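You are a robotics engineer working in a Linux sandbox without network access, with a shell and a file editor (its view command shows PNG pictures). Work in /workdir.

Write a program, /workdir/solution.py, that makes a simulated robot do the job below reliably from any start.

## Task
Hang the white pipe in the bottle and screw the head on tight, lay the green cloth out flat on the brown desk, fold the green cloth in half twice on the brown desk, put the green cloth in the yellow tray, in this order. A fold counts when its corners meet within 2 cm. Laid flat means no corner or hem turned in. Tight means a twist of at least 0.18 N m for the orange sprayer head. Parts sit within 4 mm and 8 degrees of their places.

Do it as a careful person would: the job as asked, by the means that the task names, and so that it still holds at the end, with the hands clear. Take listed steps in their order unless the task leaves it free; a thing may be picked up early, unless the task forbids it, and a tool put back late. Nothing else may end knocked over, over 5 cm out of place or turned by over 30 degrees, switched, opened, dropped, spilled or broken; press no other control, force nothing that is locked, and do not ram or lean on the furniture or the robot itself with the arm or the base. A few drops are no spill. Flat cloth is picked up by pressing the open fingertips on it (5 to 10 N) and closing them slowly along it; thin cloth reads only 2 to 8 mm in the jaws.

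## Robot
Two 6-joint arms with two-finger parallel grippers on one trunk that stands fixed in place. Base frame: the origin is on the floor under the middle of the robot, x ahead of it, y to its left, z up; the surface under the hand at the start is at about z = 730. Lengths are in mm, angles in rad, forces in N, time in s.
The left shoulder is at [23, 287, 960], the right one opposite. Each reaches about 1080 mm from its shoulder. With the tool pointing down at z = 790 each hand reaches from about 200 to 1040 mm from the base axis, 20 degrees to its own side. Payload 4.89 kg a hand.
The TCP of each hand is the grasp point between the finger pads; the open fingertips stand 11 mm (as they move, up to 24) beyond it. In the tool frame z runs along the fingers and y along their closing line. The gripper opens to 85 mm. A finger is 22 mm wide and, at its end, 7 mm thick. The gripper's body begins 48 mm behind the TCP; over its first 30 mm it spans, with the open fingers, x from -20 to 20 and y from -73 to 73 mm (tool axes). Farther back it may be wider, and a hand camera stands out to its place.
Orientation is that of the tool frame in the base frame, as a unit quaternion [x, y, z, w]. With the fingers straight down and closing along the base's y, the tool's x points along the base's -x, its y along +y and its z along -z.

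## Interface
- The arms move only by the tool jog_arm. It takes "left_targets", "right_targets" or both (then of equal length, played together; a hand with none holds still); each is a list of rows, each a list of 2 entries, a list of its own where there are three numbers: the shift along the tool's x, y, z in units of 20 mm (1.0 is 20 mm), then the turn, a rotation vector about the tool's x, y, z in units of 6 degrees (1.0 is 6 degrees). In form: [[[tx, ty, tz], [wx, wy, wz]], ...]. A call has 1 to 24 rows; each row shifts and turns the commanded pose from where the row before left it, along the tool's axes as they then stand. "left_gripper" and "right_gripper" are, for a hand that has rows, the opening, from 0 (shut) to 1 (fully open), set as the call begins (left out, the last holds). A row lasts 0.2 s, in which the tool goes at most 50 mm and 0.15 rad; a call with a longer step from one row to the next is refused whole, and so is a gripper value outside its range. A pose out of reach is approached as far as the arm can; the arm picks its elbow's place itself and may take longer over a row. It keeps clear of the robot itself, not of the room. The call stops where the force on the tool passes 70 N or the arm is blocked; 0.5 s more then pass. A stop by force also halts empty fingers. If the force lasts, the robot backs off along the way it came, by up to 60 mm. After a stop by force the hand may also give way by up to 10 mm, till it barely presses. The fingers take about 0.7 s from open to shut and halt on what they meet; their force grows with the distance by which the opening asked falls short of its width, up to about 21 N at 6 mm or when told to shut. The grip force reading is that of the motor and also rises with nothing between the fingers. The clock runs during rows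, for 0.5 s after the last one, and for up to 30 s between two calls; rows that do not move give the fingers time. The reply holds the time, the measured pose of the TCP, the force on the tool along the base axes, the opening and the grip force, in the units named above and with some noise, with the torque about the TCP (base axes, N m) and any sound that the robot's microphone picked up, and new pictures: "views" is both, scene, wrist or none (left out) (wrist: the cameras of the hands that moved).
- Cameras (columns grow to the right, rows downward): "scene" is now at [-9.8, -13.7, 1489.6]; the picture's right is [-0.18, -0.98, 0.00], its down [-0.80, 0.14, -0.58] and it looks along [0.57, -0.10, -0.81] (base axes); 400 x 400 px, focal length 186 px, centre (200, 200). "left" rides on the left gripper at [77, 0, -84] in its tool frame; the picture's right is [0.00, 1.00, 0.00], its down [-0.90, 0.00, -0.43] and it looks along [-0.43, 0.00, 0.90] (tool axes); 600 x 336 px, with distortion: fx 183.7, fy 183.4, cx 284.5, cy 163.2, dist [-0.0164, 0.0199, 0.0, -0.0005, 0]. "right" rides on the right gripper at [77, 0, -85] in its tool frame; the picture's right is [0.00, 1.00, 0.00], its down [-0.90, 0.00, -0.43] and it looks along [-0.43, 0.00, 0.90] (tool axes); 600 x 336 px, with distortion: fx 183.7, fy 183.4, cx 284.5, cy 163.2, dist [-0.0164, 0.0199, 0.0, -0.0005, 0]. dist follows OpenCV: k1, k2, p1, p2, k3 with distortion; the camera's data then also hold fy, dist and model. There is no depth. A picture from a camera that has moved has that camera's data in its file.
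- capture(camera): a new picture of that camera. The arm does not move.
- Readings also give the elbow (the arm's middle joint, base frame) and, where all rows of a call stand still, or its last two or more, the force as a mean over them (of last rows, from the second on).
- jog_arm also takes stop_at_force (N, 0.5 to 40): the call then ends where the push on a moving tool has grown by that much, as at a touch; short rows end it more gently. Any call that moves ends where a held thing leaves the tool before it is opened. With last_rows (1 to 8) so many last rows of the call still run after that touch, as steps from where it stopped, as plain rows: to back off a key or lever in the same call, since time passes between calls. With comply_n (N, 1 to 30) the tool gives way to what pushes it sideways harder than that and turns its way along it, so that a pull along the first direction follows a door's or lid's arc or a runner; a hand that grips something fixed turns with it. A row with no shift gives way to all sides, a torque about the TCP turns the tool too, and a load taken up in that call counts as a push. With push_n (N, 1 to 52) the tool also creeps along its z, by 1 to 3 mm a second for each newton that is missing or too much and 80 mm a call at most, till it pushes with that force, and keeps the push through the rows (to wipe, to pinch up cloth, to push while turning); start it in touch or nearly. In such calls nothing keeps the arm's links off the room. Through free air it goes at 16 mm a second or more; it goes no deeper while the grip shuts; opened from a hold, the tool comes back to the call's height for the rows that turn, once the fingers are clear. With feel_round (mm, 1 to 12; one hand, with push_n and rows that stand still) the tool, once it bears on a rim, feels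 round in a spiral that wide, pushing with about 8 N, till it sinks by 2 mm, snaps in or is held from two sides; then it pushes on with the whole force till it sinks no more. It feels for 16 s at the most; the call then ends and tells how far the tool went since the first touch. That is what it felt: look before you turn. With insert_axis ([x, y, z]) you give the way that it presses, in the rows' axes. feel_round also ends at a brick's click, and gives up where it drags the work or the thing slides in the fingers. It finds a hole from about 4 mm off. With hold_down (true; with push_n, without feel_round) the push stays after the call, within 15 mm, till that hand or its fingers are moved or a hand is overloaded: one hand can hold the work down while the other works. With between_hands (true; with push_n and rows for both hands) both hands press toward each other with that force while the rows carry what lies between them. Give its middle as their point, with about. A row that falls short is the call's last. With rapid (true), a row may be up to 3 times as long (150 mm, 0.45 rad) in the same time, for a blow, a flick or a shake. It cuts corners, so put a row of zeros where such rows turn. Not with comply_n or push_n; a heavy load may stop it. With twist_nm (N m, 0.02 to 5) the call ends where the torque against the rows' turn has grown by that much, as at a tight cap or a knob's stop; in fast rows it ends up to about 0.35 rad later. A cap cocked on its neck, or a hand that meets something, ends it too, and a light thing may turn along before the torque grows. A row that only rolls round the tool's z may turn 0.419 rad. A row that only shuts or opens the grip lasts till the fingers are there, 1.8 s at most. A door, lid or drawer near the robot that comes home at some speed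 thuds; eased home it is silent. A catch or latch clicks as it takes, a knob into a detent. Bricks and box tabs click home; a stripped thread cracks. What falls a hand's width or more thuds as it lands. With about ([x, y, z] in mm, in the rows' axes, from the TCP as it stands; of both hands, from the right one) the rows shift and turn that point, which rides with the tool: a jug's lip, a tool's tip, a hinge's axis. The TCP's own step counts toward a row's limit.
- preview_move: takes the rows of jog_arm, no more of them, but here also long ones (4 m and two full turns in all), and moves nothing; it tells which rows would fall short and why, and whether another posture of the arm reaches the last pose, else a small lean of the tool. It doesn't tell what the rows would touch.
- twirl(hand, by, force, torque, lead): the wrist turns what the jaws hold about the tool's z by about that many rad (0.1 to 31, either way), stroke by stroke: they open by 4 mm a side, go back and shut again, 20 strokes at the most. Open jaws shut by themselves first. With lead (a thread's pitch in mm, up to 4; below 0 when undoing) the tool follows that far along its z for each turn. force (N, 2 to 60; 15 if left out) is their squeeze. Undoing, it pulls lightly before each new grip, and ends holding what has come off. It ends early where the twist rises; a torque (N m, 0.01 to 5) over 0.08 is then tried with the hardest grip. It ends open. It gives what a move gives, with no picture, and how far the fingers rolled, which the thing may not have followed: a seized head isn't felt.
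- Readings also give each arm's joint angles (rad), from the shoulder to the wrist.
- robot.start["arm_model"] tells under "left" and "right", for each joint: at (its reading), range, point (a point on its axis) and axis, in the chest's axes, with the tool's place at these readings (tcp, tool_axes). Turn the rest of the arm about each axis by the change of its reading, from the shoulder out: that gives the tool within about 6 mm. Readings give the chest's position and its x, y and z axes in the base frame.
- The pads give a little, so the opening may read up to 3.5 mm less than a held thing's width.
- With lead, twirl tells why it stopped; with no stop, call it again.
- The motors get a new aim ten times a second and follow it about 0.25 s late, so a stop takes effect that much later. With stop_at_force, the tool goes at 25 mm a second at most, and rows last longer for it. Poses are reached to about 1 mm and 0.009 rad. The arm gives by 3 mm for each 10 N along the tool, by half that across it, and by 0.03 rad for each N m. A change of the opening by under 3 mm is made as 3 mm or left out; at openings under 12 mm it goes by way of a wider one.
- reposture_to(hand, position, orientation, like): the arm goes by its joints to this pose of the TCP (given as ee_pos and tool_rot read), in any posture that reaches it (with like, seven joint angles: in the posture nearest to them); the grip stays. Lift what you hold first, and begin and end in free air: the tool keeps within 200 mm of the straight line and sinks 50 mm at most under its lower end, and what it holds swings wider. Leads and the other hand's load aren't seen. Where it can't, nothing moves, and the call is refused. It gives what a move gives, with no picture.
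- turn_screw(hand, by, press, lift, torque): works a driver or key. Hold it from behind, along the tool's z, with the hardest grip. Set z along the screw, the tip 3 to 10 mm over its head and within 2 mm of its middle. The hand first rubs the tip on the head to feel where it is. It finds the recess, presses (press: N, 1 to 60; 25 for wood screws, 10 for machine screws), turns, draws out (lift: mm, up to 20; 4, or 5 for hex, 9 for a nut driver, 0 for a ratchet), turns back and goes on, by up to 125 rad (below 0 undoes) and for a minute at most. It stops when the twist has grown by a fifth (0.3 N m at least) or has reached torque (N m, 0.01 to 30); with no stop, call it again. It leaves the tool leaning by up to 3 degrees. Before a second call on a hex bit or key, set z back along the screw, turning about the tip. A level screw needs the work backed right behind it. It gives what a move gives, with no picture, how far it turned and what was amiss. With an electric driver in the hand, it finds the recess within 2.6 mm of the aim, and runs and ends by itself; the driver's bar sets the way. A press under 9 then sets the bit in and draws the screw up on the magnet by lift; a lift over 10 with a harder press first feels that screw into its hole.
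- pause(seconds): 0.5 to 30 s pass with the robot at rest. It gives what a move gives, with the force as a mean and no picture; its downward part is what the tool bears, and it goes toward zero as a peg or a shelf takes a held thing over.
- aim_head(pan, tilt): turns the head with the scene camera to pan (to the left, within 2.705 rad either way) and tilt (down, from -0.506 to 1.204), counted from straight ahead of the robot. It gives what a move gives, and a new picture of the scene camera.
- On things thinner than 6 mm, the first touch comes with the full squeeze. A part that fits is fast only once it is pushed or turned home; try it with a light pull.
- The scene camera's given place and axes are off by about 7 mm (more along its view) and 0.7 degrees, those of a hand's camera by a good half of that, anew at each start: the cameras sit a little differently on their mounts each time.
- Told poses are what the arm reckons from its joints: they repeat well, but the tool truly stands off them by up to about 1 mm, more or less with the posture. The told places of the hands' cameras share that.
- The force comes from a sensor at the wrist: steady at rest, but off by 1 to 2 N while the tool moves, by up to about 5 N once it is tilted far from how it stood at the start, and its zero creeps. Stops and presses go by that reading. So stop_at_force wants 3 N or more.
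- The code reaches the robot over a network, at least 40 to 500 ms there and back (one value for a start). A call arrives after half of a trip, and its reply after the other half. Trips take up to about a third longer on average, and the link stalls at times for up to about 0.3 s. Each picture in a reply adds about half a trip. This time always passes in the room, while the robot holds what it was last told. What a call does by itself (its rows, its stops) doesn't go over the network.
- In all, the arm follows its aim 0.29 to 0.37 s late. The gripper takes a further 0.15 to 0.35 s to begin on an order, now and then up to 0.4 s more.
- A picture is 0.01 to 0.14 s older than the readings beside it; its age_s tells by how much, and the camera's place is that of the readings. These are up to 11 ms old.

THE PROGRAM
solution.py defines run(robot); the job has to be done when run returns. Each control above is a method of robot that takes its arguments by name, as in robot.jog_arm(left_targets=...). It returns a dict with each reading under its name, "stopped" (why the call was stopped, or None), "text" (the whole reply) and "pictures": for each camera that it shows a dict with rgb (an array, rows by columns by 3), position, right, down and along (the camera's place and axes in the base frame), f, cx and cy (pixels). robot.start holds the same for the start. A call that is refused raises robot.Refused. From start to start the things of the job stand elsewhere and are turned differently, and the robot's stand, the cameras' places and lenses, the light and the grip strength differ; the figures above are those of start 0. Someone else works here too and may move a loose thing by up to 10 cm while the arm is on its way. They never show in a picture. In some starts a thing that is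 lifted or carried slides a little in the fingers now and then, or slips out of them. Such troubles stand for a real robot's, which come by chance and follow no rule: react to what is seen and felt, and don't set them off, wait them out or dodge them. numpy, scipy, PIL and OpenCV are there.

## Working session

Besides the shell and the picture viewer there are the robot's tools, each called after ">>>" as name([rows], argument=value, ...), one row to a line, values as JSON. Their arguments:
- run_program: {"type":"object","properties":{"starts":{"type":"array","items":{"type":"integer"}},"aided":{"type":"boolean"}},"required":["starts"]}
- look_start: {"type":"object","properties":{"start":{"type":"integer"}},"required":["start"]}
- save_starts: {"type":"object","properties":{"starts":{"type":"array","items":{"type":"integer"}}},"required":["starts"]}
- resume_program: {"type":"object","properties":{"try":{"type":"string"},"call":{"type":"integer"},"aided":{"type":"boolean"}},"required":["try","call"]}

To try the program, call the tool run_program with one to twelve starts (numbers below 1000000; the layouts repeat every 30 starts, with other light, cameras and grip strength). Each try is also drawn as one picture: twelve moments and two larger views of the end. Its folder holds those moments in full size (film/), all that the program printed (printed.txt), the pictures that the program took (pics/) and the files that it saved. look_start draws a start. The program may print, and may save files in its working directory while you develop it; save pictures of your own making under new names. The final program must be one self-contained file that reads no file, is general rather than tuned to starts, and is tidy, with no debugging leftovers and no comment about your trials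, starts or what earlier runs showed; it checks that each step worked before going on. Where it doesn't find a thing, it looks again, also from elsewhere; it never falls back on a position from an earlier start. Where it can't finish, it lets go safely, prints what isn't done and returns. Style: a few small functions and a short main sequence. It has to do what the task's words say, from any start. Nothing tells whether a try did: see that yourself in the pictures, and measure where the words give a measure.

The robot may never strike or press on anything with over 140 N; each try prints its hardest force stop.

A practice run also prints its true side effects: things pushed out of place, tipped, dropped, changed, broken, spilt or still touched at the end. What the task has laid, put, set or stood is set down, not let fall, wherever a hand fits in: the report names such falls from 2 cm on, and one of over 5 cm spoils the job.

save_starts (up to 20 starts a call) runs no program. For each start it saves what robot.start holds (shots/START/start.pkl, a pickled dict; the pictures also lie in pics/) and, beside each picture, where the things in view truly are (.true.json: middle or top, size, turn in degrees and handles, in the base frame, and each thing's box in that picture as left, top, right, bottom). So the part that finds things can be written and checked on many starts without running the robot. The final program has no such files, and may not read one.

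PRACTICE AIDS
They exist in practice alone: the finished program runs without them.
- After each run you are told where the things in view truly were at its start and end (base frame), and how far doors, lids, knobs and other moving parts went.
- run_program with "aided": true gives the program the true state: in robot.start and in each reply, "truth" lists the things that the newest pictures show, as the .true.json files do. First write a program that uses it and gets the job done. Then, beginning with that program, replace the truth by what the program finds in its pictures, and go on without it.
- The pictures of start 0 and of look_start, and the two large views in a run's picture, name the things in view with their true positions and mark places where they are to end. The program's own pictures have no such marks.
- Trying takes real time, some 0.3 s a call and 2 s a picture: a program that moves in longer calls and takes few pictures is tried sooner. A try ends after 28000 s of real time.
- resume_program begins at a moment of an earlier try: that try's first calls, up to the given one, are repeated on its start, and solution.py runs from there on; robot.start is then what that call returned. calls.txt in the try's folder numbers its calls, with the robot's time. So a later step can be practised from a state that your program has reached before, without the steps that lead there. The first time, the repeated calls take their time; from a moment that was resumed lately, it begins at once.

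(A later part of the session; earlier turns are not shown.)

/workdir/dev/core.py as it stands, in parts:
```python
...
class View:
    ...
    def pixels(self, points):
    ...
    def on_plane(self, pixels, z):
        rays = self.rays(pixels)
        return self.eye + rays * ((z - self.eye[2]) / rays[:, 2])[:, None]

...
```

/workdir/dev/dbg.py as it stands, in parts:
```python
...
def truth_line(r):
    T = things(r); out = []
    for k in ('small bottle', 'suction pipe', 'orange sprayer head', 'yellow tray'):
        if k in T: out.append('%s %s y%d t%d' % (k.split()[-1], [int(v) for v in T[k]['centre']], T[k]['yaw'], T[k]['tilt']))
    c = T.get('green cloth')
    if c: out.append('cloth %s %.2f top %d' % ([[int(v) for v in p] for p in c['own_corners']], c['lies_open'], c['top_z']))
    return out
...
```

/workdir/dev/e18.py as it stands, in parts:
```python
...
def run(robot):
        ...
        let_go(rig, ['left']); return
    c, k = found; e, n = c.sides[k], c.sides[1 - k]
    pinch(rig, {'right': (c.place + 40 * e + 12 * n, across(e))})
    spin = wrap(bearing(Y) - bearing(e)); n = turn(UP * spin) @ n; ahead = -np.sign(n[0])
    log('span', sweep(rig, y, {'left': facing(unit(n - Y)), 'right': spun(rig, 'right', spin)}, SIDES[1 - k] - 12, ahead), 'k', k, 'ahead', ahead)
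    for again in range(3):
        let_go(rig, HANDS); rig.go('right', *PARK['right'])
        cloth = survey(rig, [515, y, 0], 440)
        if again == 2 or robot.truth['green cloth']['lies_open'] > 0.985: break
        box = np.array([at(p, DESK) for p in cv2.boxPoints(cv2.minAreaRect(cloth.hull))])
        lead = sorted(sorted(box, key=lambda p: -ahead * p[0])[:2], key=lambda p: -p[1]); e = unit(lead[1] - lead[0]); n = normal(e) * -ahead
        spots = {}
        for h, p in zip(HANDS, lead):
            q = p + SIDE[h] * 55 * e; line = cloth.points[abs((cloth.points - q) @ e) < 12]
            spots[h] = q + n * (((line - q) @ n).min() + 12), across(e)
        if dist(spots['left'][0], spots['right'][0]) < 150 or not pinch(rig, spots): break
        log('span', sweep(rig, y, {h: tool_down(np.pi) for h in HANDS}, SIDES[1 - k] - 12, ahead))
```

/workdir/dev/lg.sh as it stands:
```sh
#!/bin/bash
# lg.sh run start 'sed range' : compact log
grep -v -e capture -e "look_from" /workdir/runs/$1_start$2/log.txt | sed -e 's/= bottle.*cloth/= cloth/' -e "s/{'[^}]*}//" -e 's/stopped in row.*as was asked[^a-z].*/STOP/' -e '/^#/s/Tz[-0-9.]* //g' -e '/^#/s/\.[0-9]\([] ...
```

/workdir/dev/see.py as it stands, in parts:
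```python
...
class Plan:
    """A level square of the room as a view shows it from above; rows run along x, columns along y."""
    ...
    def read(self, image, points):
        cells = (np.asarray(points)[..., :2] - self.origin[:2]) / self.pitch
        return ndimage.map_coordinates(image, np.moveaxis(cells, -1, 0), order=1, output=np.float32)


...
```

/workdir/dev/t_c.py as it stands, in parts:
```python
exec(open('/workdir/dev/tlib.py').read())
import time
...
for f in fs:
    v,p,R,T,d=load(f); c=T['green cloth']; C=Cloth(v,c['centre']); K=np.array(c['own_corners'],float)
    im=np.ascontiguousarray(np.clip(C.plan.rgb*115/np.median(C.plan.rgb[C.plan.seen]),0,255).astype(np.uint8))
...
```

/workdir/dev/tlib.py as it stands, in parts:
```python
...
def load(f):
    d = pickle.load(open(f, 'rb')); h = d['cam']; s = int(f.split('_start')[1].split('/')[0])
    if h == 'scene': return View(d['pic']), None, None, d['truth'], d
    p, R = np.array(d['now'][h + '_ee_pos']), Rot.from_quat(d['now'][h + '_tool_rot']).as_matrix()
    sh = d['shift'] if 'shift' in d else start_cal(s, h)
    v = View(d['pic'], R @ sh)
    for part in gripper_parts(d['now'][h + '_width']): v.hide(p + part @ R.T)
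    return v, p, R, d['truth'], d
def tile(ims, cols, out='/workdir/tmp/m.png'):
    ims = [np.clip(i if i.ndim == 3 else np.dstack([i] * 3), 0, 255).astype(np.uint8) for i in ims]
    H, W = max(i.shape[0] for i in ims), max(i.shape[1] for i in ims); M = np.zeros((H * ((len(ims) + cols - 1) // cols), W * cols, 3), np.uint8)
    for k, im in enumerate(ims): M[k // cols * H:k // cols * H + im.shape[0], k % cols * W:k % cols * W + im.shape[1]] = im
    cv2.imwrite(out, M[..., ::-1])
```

>>> run_program(starts=[0,1,2,3,4,5,6,7,8,9,10,11], aided=true)

```text
start 0: the program ran to its end; ended at 173 s after 58 calls; force stops 0; side effects: none; picture: runs/024_start0/film.png
truly, at the start (base frame, mm): small bottle middle [513.0, -252.0, 809.0], turned 88.0 degrees; suction pipe middle [563.0, -395.0, 741.0], turned 88.0 degrees; orange sprayer head middle [613.0, -270.0, 764.0], turned 88.0 degrees; green cloth middle [594.0, 196.0, 753.0], its own corners [[619.0, 189.0, 734.0], [629.0, 97.0, 747.0], [576.0, 127.0, 737.0], [641.0, 296.0, 732.0]], 19% lying open; brown desk top [613.0, -95.0, 730.0], turned -90.0 degrees; round tray top [566.0, -333.0, 734.0], turned 88.0 degrees; yellow tray middle [566.0, -333.0, 756.0], turned 88.0 degrees
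truly, at the end (base frame, mm): small bottle middle [513.0, -252.0, 809.0], turned 88.0 degrees; suction pipe middle [563.0, -395.0, 741.0], turned 88.0 degrees; orange sprayer head middle [613.0, -270.0, 764.0], turned 88.0 degrees; green cloth middle [637.0, 50.0, 740.0], its own corners [[487.0, 24.0, 743.0], [632.0, -8.0, 731.0], [575.0, 42.0, 731.0], [681.0, 159.0, 731.0]], 41% lying open; brown desk top [613.0, -95.0, 730.0], turned -90.0 degrees; round tray top [566.0, -333.0, 734.0], turned 88.0 degrees; yellow tray middle [566.0, -333.0, 756.0], turned 88.0 degrees

start 1: the program ran to its end; ended at 28 s after 10 calls; force stops 0; side effects: none; picture: runs/024_start1/film.png
truly, at the start (base frame, mm): small bottle middle [596.0, -223.0, 809.0], turned 64.0 degrees; suction pipe middle [582.0, -373.0, 741.0], turned 64.0 degrees; orange sprayer head middle [679.0, -281.0, 764.0], turned 64.0 degrees; green cloth middle [634.0, 144.0, 752.0], its own corners [[660.0, 129.0, 731.0], [658.0, 44.0, 746.0], [577.0, 119.0, 761.0], [695.0, 241.0, 732.0]], 22% lying open; brown desk top [713.0, -145.0, 730.0], turned -90.0 degrees; round tray top [610.0, -319.0, 734.0], turned 64.0 degrees; yellow tray middle [610.0, -319.0, 756.0], turned 64.0 degrees
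truly, at the end (base frame, mm): small bottle middle [596.0, -223.0, 809.0], turned 64.0 degrees; suction pipe middle [582.0, -373.0, 741.0], turned 64.0 degrees; orange sprayer head middle [679.0, -281.0, 764.0], turned 64.0 degrees; green cloth middle [635.0, 148.0, 751.0], its own corners [[660.0, 129.0, 731.0], [657.0, 44.0, 748.0], [585.0, 131.0, 764.0], [696.0, 259.0, 732.0]], 23% lying open; brown desk top [713.0, -145.0, 730.0], turned -90.0 degrees; round tray top [610.0, -319.0, 734.0], turned 64.0 degrees; yellow tray middle [610.0, -319.0, 756.0], turned 64.0 degrees

start 2: the program ran to its end; ended at 120 s after 40 calls; force stops 0; side effects: round cloth is still touched; picture: runs/024_start2/film.png
truly, at the start (base frame, mm): small bottle middle [401.0, -266.0, 809.0], turned 163.0 degrees; suction pipe middle [552.0, -256.0, 741.0], turned 163.0 degrees; orange sprayer head middle [446.0, -175.0, 764.0], turned 163.0 degrees; green cloth middle [540.0, 185.0, 749.0], its own corners [[590.0, 203.0, 732.0], [637.0, 119.0, 758.0], [498.0, 191.0, 731.0], [552.0, 293.0, 738.0]], 27% lying open; brown desk top [613.0, -45.0, 730.0], turned -90.0 degrees; round tray top [494.0, -237.0, 734.0], turned 163.0 degrees; yellow tray middle [494.0, -237.0, 756.0], turned 163.0 degrees
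truly, at the end (base frame, mm): small bottle middle [401.0, -266.0, 809.0], turned 163.0 degrees; suction pipe middle [552.0, -256.0, 741.0], turned 163.0 degrees; orange sprayer head middle [446.0, -175.0, 764.0], turned 163.0 degrees; green cloth middle [371.0, 147.0, 737.0], its own corners [[532.0, 133.0, 731.0], [342.0, 25.0, 731.0], [457.0, 155.0, 731.0], [300.0, 335.0, 731.0]], 54% lying open; brown desk top [613.0, -45.0, 730.0], turned -90.0 degrees; round tray top [494.0, -237.0, 734.0], turned 163.0 degrees; yellow tray middle [494.0, -237.0, 756.0], turned 163.0 degrees

start 3: the program ran to its end; ended at 202 s after 70 calls; force stops 0; side effects: none; picture: runs/024_start3/film.png
truly, at the start (base frame, mm): small bottle middle [558.0, -317.0, 809.0], turned 136.0 degrees; suction pipe middle [698.0, -375.0, 741.0], turned 136.0 degrees; orange sprayer head middle [639.0, -255.0, 764.0], turned 136.0 degrees; green cloth middle [583.0, 212.0, 752.0], its own corners [[627.0, 196.0, 731.0], [616.0, 111.0, 741.0], [529.0, 259.0, 733.0], [650.0, 283.0, 731.0]], 23% lying open; brown desk top [663.0, -95.0, 730.0], turned -90.0 degrees; round tray top [654.0, -332.0, 734.0], turned 136.0 degrees; yellow tray middle [654.0, -332.0, 756.0], turned 136.0 degrees
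truly, at the end (base frame, mm): small bottle middle [558.0, -317.0, 809.0], turned 136.0 degrees; suction pipe middle [698.0, -375.0, 741.0], turned 136.0 degrees; orange sprayer head middle [639.0, -255.0, 764.0], turned 136.0 degrees; green cloth middle [378.0, 94.0, 742.0], its own corners [[339.0, -80.0, 735.0], [437.0, 28.0, 731.0], [361.0, 197.0, 731.0], [460.0, 136.0, 731.0]], 35% lying open; brown desk top [663.0, -95.0, 730.0], turned -90.0 degrees; round tray top [654.0, -332.0, 734.0], turned 136.0 degrees; yellow tray middle [654.0, -332.0, 756.0], turned 136.0 degrees

start 4: the program ran to its end; ended at 160 s after 53 calls; force stops 0; side effects: none; picture: runs/024_start4/film.png
truly, at the start (base frame, mm): small bottle middle [617.0, -131.0, 809.0], turned 142.0 degrees; suction pipe middle [762.0, -175.0, 741.0], turned 142.0 degrees; orange sprayer head middle [690.0, -62.0, 764.0], turned 142.0 degrees; green cloth middle [713.0, 280.0, 752.0], its own corners [[749.0, 276.0, 732.0], [725.0, 177.0, 756.0], [671.0, 238.0, 731.0], [751.0, 386.0, 732.0]], 20% lying open; brown desk top [713.0, 5.0, 730.0], turned -90.0 degrees; round tray top [714.0, -137.0, 734.0], turned 142.0 degrees; yellow tray middle [714.0, -137.0, 756.0], turned 142.0 degrees
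truly, at the end (base frame, mm): small bottle middle [617.0, -131.0, 809.0], turned 142.0 degrees; suction pipe middle [762.0, -175.0, 741.0], turned 142.0 degrees; orange sprayer head middle [690.0, -62.0, 764.0], turned 142.0 degrees; green cloth middle [642.0, 307.0, 740.0], its own corners [[511.0, 250.0, 734.0], [682.0, 136.0, 736.0], [559.0, 362.0, 733.0], [635.0, 471.0, 732.0]], 45% lying open; brown desk top [713.0, 5.0, 730.0], turned -90.0 degrees; round tray top [714.0, -137.0, 734.0], turned 142.0 degrees

start 5: the program ran to its end; ended at 27 s after 10 calls; force stops 0; side effects: none; picture: runs/024_start5/film.png
truly, at the start (base frame, mm): small bottle middle [686.0, -351.0, 809.0], turned -155.0 degrees; suction pipe middle [792.0, -243.0, 741.0], turned -155.0 degrees; orange sprayer head middle [658.0, -254.0, 764.0], turned -155.0 degrees; green cloth middle [691.0, 148.0, 754.0], its own corners [[717.0, 156.0, 735.0], [756.0, 76.0, 739.0], [649.0, 138.0, 787.0], [696.0, 270.0, 731.0]], 23% lying open; brown desk top [713.0, -145.0, 730.0], turned -90.0 degrees; round tray top [736.0, -268.0, 734.0], turned -155.0 degrees; yellow tray middle [736.0, -268.0, 756.0], turned -155.0 degrees
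truly, at the end (base frame, mm): small bottle middle [686.0, -351.0, 809.0], turned -155.0 degrees; suction pipe middle [792.0, -243.0, 741.0], turned -155.0 degrees; orange sprayer head middle [658.0, -254.0, 764.0], turned -155.0 degrees; green cloth middle [687.0, 150.0, 752.0], its own corners [[717.0, 156.0, 734.0], [756.0, 77.0, 740.0], [673.0, 155.0, 794.0], [668.0, 284.0, 732.0]], 23% lying open; brown desk top [713.0, -145.0, 730.0], turned -90.0 degrees; round tray top [736.0, -268.0, 734.0], turned -155.0 degrees

start 6: the program ran to its end; ended at 18 s after 9 calls; force stops 0; side effects: none; picture: runs/024_start6/film.png
truly, at the start (base frame, mm): small bottle middle [437.0, -352.0, 809.0], turned -162.0 degrees; suction pipe middle [555.0, -257.0, 741.0], turned -162.0 degrees; orange sprayer head middle [421.0, -253.0, 764.0], turned -162.0 degrees; green cloth middle [584.0, 294.0, 752.0], its own corners [[612.0, 296.0, 731.0], [642.0, 221.0, 745.0], [592.0, 204.0, 731.0], [602.0, 397.0, 731.0]], 20% lying open; brown desk top [613.0, -45.0, 730.0], turned -90.0 degrees; round tray top [496.0, -275.0, 734.0], turned -162.0 degrees; yellow tray middle [496.0, -275.0, 756.0], turned -162.0 degrees
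truly, at the end (base frame, mm): small bottle middle [437.0, -352.0, 809.0], turned -162.0 degrees; suction pipe middle [555.0, -257.0, 741.0], turned -162.0 degrees; orange sprayer head middle [421.0, -253.0, 764.0], turned -162.0 degrees; green cloth middle [585.0, 299.0, 748.0], its own corners [[612.0, 295.0, 731.0], [645.0, 223.0, 746.0], [584.0, 200.0, 737.0], [614.0, 394.0, 732.0]], 21% lying open; brown desk top [613.0, -45.0, 730.0], turned -90.0 degrees; round tray top [496.0, -275.0, 734.0], turned -162.0 degrees; yellow tray middle [496.0, -275.0, 756.0], turned -162.0 degrees

start 7: the program ran to its end; ended at 143 s after 48 calls; force stops 0; side effects: none; picture: runs/024_start7/film.png
truly, at the start (base frame, mm): small bottle middle [754.0, -464.0, 809.0], turned -93.0 degrees; suction pipe middle [706.0, -320.0, 741.0], turned -93.0 degrees; orange sprayer head middle [654.0, -444.0, 764.0], turned -93.0 degrees; green cloth middle [571.0, 212.0, 749.0], its own corners [[601.0, 203.0, 731.0], [627.0, 126.0, 739.0], [527.0, 196.0, 766.0], [609.0, 335.0, 732.0]], 23% lying open; brown desk top [663.0, -45.0, 730.0], turned -90.0 degrees; round tray top [702.0, -382.0, 734.0], turned -93.0 degrees; yellow tray middle [702.0, -382.0, 756.0], turned -93.0 degrees
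truly, at the end (base frame, mm): small bottle middle [754.0, -464.0, 809.0], turned -93.0 degrees; suction pipe middle [706.0, -320.0, 741.0], turned -93.0 degrees; orange sprayer head middle [654.0, -444.0, 764.0], turned -93.0 degrees; green cloth middle [647.0, 73.0, 739.0], its own corners [[504.0, 50.0, 738.0], [672.0, -65.0, 734.0], [551.0, 68.0, 731.0], [734.0, 224.0, 731.0]], 43% lying open; brown desk top [663.0, -45.0, 730.0], turned -90.0 degrees; round tray top [702.0, -382.0, 734.0], turned -93.0 degrees

start 8: the program ran to its end; ended at 134 s after 43 calls; force stops 0; side effects: none; picture: runs/024_start8/film.png
truly, at the start (base frame, mm): small bottle middle [666.0, -435.0, 809.0], turned -93.0 degrees; suction pipe middle [618.0, -291.0, 741.0], turned -93.0 degrees; orange sprayer head middle [567.0, -415.0, 764.0], turned -93.0 degrees; green cloth middle [707.0, 222.0, 753.0], its own corners [[738.0, 220.0, 731.0], [760.0, 141.0, 742.0], [659.0, 180.0, 755.0], [739.0, 330.0, 732.0]], 21% lying open; brown desk top [713.0, -45.0, 730.0], turned -90.0 degrees; round tray top [615.0, -352.0, 734.0], turned -93.0 degrees; yellow tray middle [615.0, -352.0, 756.0], turned -93.0 degrees
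truly, at the end (base frame, mm): small bottle middle [666.0, -435.0, 809.0], turned -93.0 degrees; suction pipe middle [618.0, -291.0, 741.0], turned -93.0 degrees; orange sprayer head middle [567.0, -415.0, 764.0], turned -93.0 degrees; green cloth middle [647.0, 50.0, 739.0], its own corners [[500.0, 21.0, 737.0], [614.0, -77.0, 742.0], [579.0, 29.0, 731.0], [684.0, 174.0, 731.0]], 45% lying open; brown desk top [713.0, -45.0, 730.0], turned -90.0 degrees; round tray top [615.0, -352.0, 734.0], turned -93.0 degrees; yellow tray middle [615.0, -352.0, 756.0], turned -93.0 degrees

start 9: the program ran to its end; ended at 96 s after 32 calls; force stops 0; side effects: round cloth is still touched; picture: runs/024_start9/film.png
truly, at the start (base frame, mm): small bottle middle [610.0, -424.0, 809.0], turned 165.0 degrees; suction pipe middle [761.0, -408.0, 741.0], turned 165.0 degrees; orange sprayer head middle [650.0, -331.0, 764.0], turned 165.0 degrees; green cloth middle [602.0, 219.0, 749.0], its own corners [[633.0, 225.0, 731.0], [660.0, 147.0, 740.0], [547.0, 193.0, 748.0], [613.0, 328.0, 731.0]], 22% lying open; brown desk top [613.0, -45.0, 730.0], turned -90.0 degrees; round tray top [701.0, -391.0, 734.0], turned 165.0 degrees; yellow tray middle [701.0, -391.0, 756.0], turned 165.0 degrees
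truly, at the end (base frame, mm): small bottle middle [610.0, -424.0, 809.0], turned 165.0 degrees; suction pipe middle [761.0, -408.0, 741.0], turned 165.0 degrees; orange sprayer head middle [650.0, -331.0, 764.0], turned 165.0 degrees; green cloth middle [429.0, 61.0, 734.0], its own corners [[315.0, -57.0, 731.0], [556.0, -89.0, 731.0], [555.0, 221.0, 731.0], [287.0, 199.0, 733.0]], 88% lying open; brown desk top [613.0, -45.0, 730.0], turned -90.0 degrees; round tray top [701.0, -391.0, 734.0], turned 165.0 degrees

start 10: the program ran to its end; ended at 136 s after 48 calls; force stops 0; side effects: none; picture: runs/024_start10/film.png
truly, at the start (base frame, mm): small bottle middle [440.0, -398.0, 809.0], turned 150.0 degrees; suction pipe middle [590.0, -422.0, 741.0], turned 150.0 degrees; orange sprayer head middle [504.0, -319.0, 764.0], turned 150.0 degrees; green cloth middle [635.0, 299.0, 753.0], its own corners [[689.0, 287.0, 731.0], [678.0, 206.0, 761.0], [588.0, 329.0, 731.0], [693.0, 385.0, 735.0]], 25% lying open; brown desk top [663.0, 5.0, 730.0], turned -90.0 degrees; round tray top [537.0, -391.0, 734.0], turned 150.0 degrees; yellow tray middle [537.0, -391.0, 756.0], turned 150.0 degrees
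truly, at the end (base frame, mm): small bottle middle [440.0, -398.0, 809.0], turned 150.0 degrees; suction pipe middle [590.0, -422.0, 741.0], turned 150.0 degrees; orange sprayer head middle [504.0, -319.0, 764.0], turned 150.0 degrees; green cloth middle [639.0, 85.0, 743.0], its own corners [[576.0, -17.0, 731.0], [602.0, -44.0, 731.0], [529.0, 201.0, 744.0], [669.0, 216.0, 733.0]], 45% lying open; brown desk top [663.0, 5.0, 730.0], turned -90.0 degrees; round tray top [537.0, -391.0, 734.0], turned 150.0 degrees; yellow tray middle [537.0, -391.0, 756.0], turned 150.0 degrees

start 11: the program ran to its end; ended at 145 s after 48 calls; force stops 0; side effects: none; picture: runs/024_start11/film.png
truly, at the start (base frame, mm): small bottle middle [690.0, -290.0, 809.0], turned -34.0 degrees; suction pipe middle [542.0, -256.0, 741.0], turned -34.0 degrees; orange sprayer head middle [622.0, -364.0, 764.0], turned -34.0 degrees; green cloth middle [595.0, 271.0, 751.0], its own corners [[631.0, 279.0, 733.0], [664.0, 188.0, 757.0], [587.0, 191.0, 731.0], [611.0, 375.0, 732.0]], 21% lying open; brown desk top [663.0, 5.0, 730.0], turned -90.0 degrees; round tray top [593.0, -291.0, 734.0], turned -34.0 degrees; yellow tray middle [593.0, -291.0, 756.0], turned -34.0 degrees
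truly, at the end (base frame, mm): small bottle middle [690.0, -290.0, 809.0], turned -34.0 degrees; suction pipe middle [542.0, -256.0, 741.0], turned -34.0 degrees; orange sprayer head middle [622.0, -364.0, 764.0], turned -34.0 degrees; green cloth middle [659.0, 90.0, 740.0], its own corners [[517.0, 70.0, 737.0], [645.0, -25.0, 732.0], [575.0, 79.0, 731.0], [713.0, 269.0, 731.0]], 41% lying open; brown desk top [663.0, 5.0, 730.0], turned -90.0 degrees; round tray top [593.0, -291.0, 734.0], turned -34.0 degrees; yellow tray middle [593.0, -291.0, 756.0], turned -34.0 degrees
```

```bash
cd /workdir; W=7 python3 dev/sheet.py 024 7 2.1 230 survey 0,3,9,4,7,10,2,8,11; for s in 0 4 8; do echo == $s; C=130 dev/lg.sh 024 $s | grep -v -e "^=" -e "^corner" | cut -c1-110 | sed -n 4,24p; done
```

```text
== 0
#4 t8 pinch  l [619,280,753] F[0,1,2] w42.8 g0 STOP
#5 t12 pinch  l [619,280,755] F[-1,1,7] w2.5 g21
#6 t13 pinch  l [619,280,761] F[0,1,-1] w2.5 g21
#7 t19 trail  l [508,-49,1135] F[0,0,0] w2.5 g21
#8 t23 trail  l [510,315,795] F[0,1,0] w2.5 g21
#11 t31   r [429,-300,1099] F[0,1,0] w85.2 g0
#12 t37 trail  l [509,-50,1135] F[1,0,0] w2.5 g21
#13 t41 trail  l [509,314,795] F[0,0,0] w2.5 g21
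#16 t48   r [429,-300,1099] F[0,0,0] w85.2 g0
#17 t53 trail  l [511,-49,1135] F[0,0,0] w2.5 g21
#18 t58 trail  l [510,315,795] F[0,0,0] w2.5 g20
#21 t65 pinch  r [484,29,767] F[0,0,0] w41.5 g0
#22 t67 pinch  r [485,30,753] F[0,0,2] w42.0 g1 STOP
#23 t74 pinch  r [485,31,755] F[2,1,6] w3.5 g4
#24 t75 pinch  r [484,30,760] F[0,0,0] w2.8 g3
#25 t79 sweep  l [373,213,1045] F[0,1,-1] w2.5 g21 r [375,-53,1046] F[0,0,0] w2.8 g2
#26 t83 sweep  l [373,249,1044] F[0,-2,-1] w2.5 g21 r [374,-88,1047] F[0,3,0] w3.5 g3 STOP
#27 t88 sweep  l [695,246,759] F[0,-2,0] w2.5 g21 r [693,-87,757] F[-1,3,1] w3.2 g4
span 334.51 k 1 ahead 1.00
#28 t90 let_go  l [695,247,759] F[0,0,0] w50.5 g0 r [694,-87,757] F[0,0,0] w50.5 g0
#29 t92 let_go  l [695,247,849] F[0,0,0] w50.8 g0 r [693,-87,846] F[0,0,0] w50.5 g0
== 4
#4 t9 pinch  l [730,368,753] F[0,-1,3] w42.8 g0 STOP
#5 t12 pinch  l [730,368,755] F[-1,-1,8] w2.4 g20
#6 t14 pinch  l [730,369,760] F[0,0,1] w2.0 g20
#7 t20 trail  l [511,176,1119] F[0,0,1] w2.0 g20
#8 t24 trail  l [510,521,796] F[0,0,2] w2.0 g19
#11 t32   r [430,-299,1097] F[0,0,0] w85.2 g0
#12 t38 trail  l [508,155,1134] F[0,-1,1] w2.0 g19
#13 t43 trail  l [508,519,794] F[0,-1,2] w2.0 g19
#16 t50 pinch  r [570,244,767] F[0,0,0] w42.4 g0
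#17 t52 pinch  r [570,244,754] F[0,0,2] w42.4 g0 STOP
#18 t56 pinch  r [570,243,756] F[1,0,6] w1.6 g22
#19 t57 pinch  r [570,243,761] F[0,0,0] w1.6 g22
#20 t62 sweep  l [374,415,1045] F[0,1,0] w2.0 g19 r [373,153,1045] F[0,0,0] w1.6 g21
#21 t66 sweep  l [373,459,1045] F[0,-1,1] w2.0 g19 r [373,110,1044] F[0,1,0] w1.6 g21 STOP
#22 t71 sweep  l [696,455,759] F[-1,-1,1] w2.0 g19 r [695,115,759] F[0,0,1] w1.6 g22
span 344.40 k 1 ahead 1.00
#23 t74 let_go  l [696,456,759] F[0,0,1] w50.0 g0 r [694,114,759] F[0,0,0] w50.0 g0
#24 t75 let_go  l [696,456,849] F[0,0,1] w50.0 g0 r [694,114,848] F[0,0,0] w50.4 g0
#25 t79   r [429,-300,1098] F[0,0,0] w50.4 g0
#28 t87 pinch  l [694,401,766] F[0,0,2] w42.4 g0 r [692,152,766] F[0,0,0] w42.4 g0
#29 t89 pinch  l [695,401,754] F[0,0,3] w42.4 g1 STOP
== 8
#4 t9 pinch  l [708,292,755] F[0,0,1] w42.1 g0 STOP
#5 t16 pinch  l [708,292,756] F[-2,0,9] w5.1 g4
#6 t17 pinch  l [707,292,761] F[0,1,0] w2.3 g30
#7 t23 trail  l [510,-58,1162] F[0,1,0] w2.0 g30
#8 t27 trail  l [510,315,796] F[0,0,0] w2.0 g30
#11 t34   r [429,-300,1099] F[0,0,0] w85.0 g0
#12 t40 trail  l [509,106,1053] F[-1,0,0] w1.6 g30
#13 t45 trail  l [510,-31,1123] F[0,0,0] w1.6 g30
#14 t51 trail  l [510,53,1067] F[0,0,0] w1.6 g30
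#15 t56 trail  l [510,255,876] F[-1,0,0] w1.6 g29
#16 t58 trail  l [510,314,796] F[0,0,1] w1.6 g30
#19 t65 pinch  r [581,42,766] F[0,0,1] w41.7 g0
#20 t67 pinch  r [581,42,753] F[0,0,2] w42.1 g0 STOP
#21 t74 pinch  r [582,42,755] F[-2,0,7] w2.7 g6
#22 t76 pinch  r [581,43,760] F[0,0,0] w2.3 g5
#23 t81 sweep  l [374,210,1046] F[0,1,-1] w1.6 g29 r [372,-49,1043] F[0,0,0] w2.3 g6
#24 t84 sweep  l [373,243,1046] F[0,-2,0] w1.6 g30 r [372,-82,1045] F[0,2,0] w2.3 g6 STOP
#25 t89 sweep  l [694,242,759] F[-3,-1,9] w1.6 g29 r [694,-83,757] F[0,2,2] w2.3 g6
span 322.20 k 1 ahead 1.00
#26 t92 let_go  l [694,242,760] F[0,1,0] w49.9 g0 r [694,-83,757] F[0,0,0] w50.3 g0
#27 t94 let_go  l [693,243,846] F[0,0,-1] w50.3 g0 r [694,-82,847] F[0,0,0] w50.3 g0
```

View /workdir/tmp/m.png

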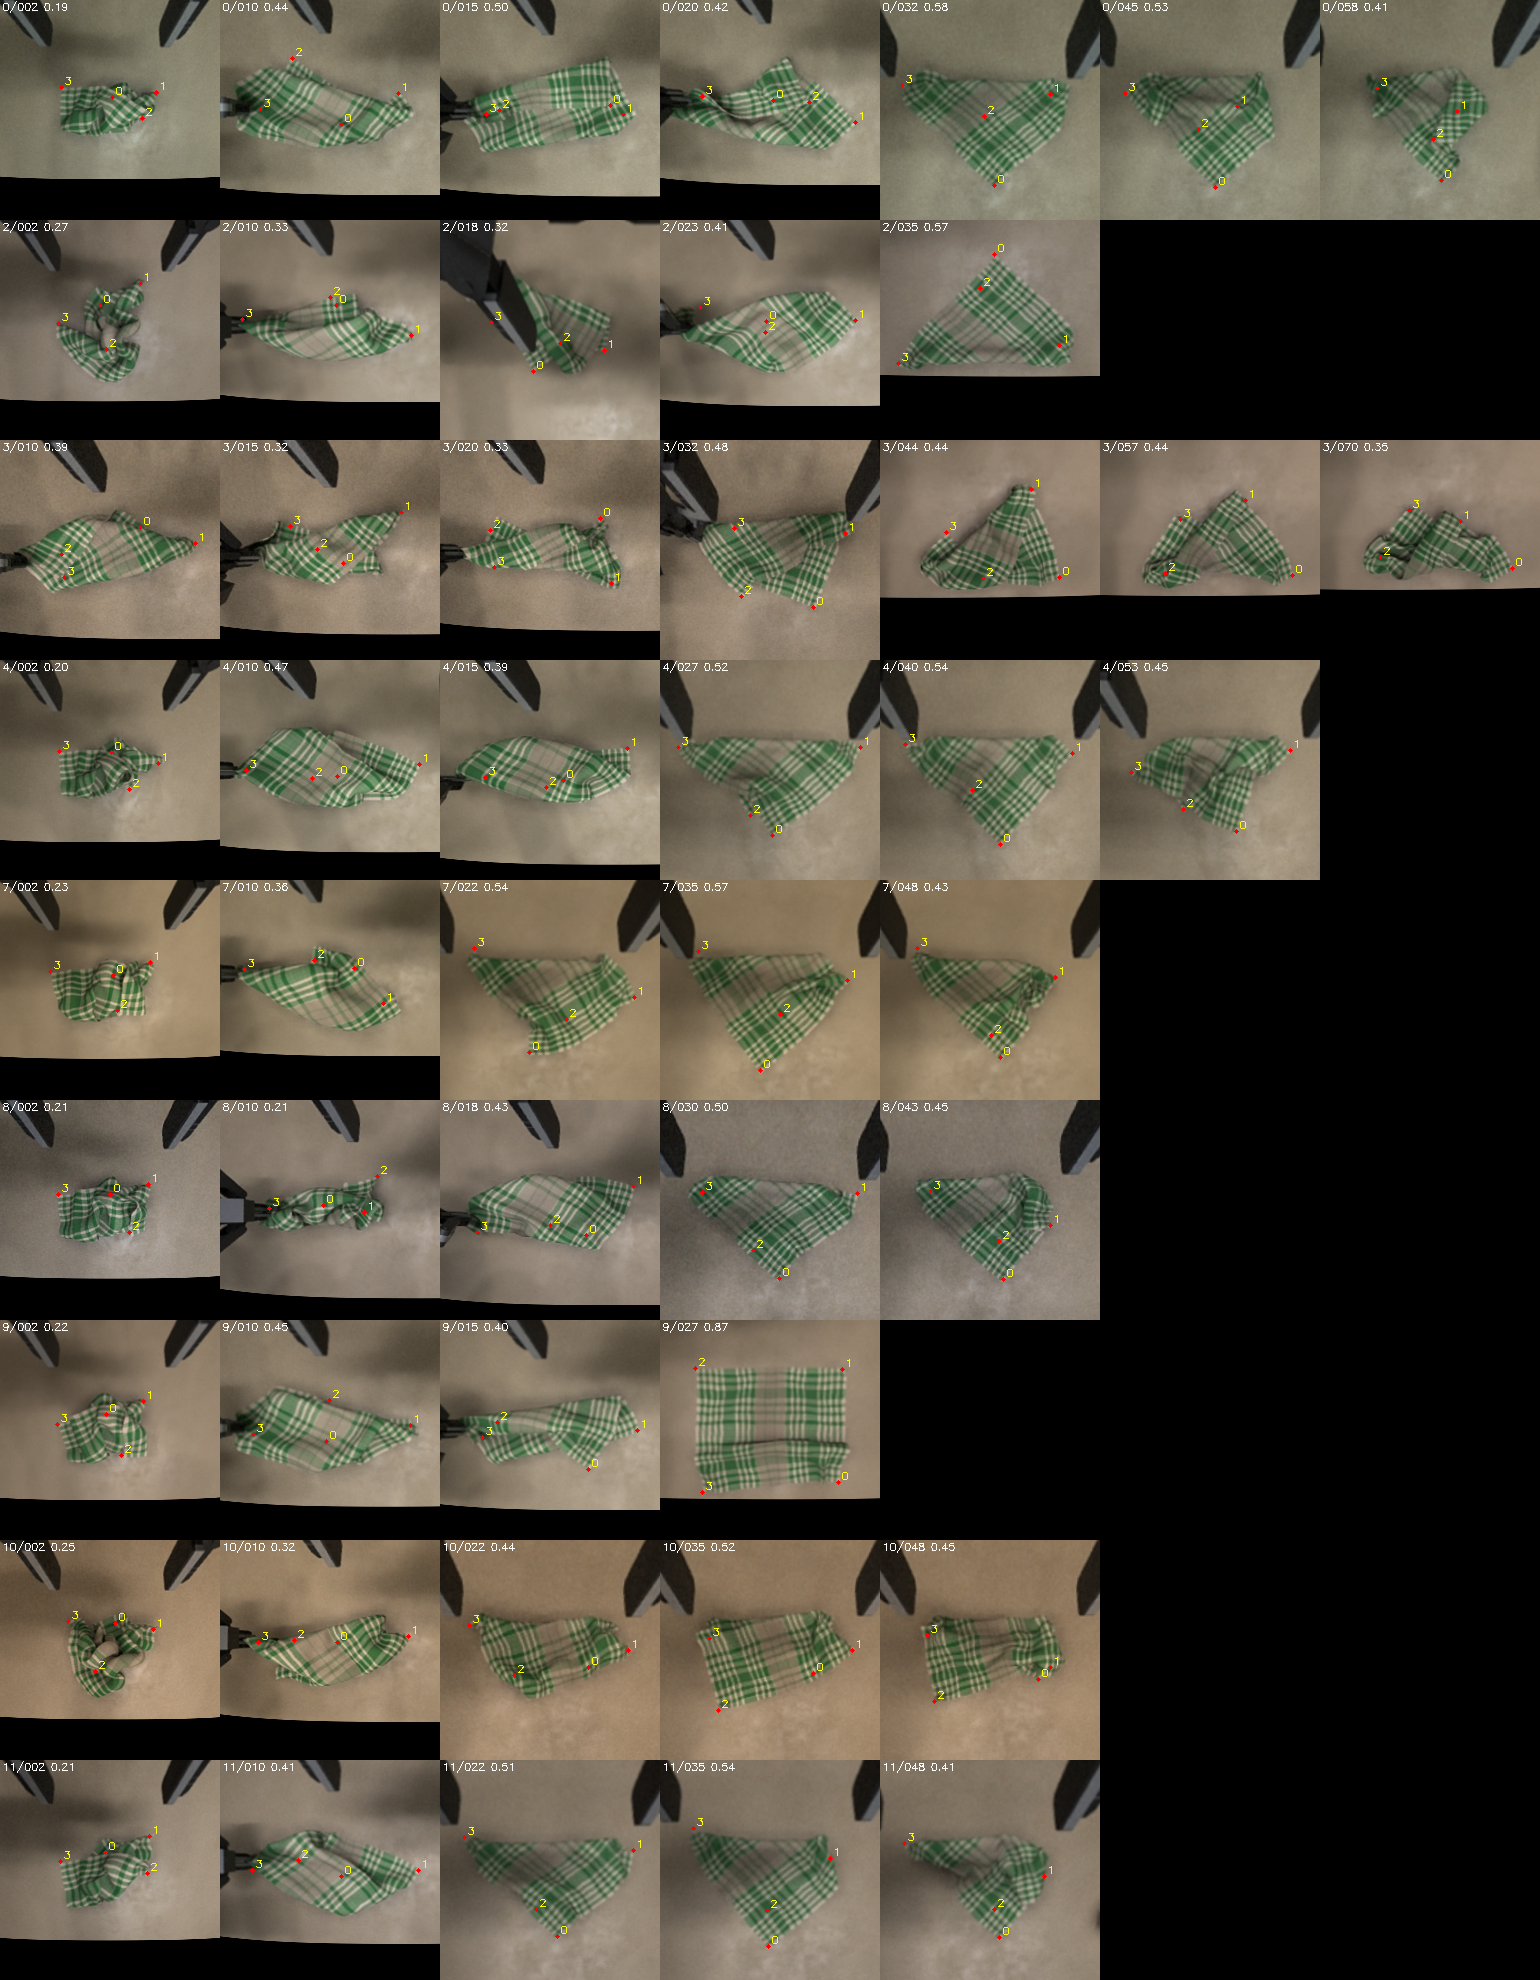

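```bash
cd /workdir; ls runs/023_start0/*.pkl runs/023_start9/*.pkl | tr '\n' ' '; cat > dev/top.py <<'E'
#!/usr/bin/env python3
"""top.py cols pitch half pkls: top views centred on the true cloth"""
exec(open('/workdir/dev/tlib.py').read())
cols,pitch,half=int(sys.argv[1]),float(sys.argv[2]),float(sys.argv[3]); ims=[]
for f in sys.argv[4:]:
    if not f.endswith('.pkl'): r,s,n=f.split('/'); f=f'/workdir/runs/{r}_start{s}/c{int(n):03d}.pkl'
    v,p,R,T,d=load(f); c=T.get('green cloth'); ctr=np.array(c['centre'] if c else v.eye,float)
    P=Plan(v,ctr,half,732,pitch)
    im=np.ascontiguousarray(np.clip(P.rgb[::-1, ::-1] * 125 / max(np.median(P.rgb[P.seen]), 30), 0, 255).astype(np.uint8))
    for i,k in enumerate(c['own_corners'] if c else []):
        q=v.on_plane(v.pixels([k]),732)[0]
        u=(int((ctr[1]+half-q[1])/pitch),int((ctr[0]+half-q[0])/pitch)); cv2.circle(im,u,2,(255,0,0),-1); cv2.putText(im,'%d:%d'%(i,k[2]-730),(u[0]+3,u[1]-3),0,.4,(255,255,0))
    cv2.putText(im,f.split('runs/')[1].replace('_start','/')[:-4]+(' %.2f top %d'%(c['lies_open'],c['top_z']-730) if c else ''),(2,12),0,.4,(255,255,255)); ims.append(im)
tile(ims,cols)
E
python3 dev/top.py 4 1 190 024/9/27 022/8/26 022/10/26 022/3/45 $(ls /workdir/runs/023_start0/*.pkl | tail -3) $(ls /workdir/runs/023_start9/*.pkl | tail -3) 022/2/45 022/8/39
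```

```text
runs/023_start0/c002.pkl runs/023_start0/c011.pkl runs/023_start0/c024.pkl runs/023_start0/c038.pkl runs/023_start0/c052.pkl runs/023_start9/c002.pkl runs/023_start9/c011.pkl runs/023_start9/c016.pkl runs/023_start9/c029.pkl runs/023_start9/c043.pkl runs/023_start9/c057.pkl 
```

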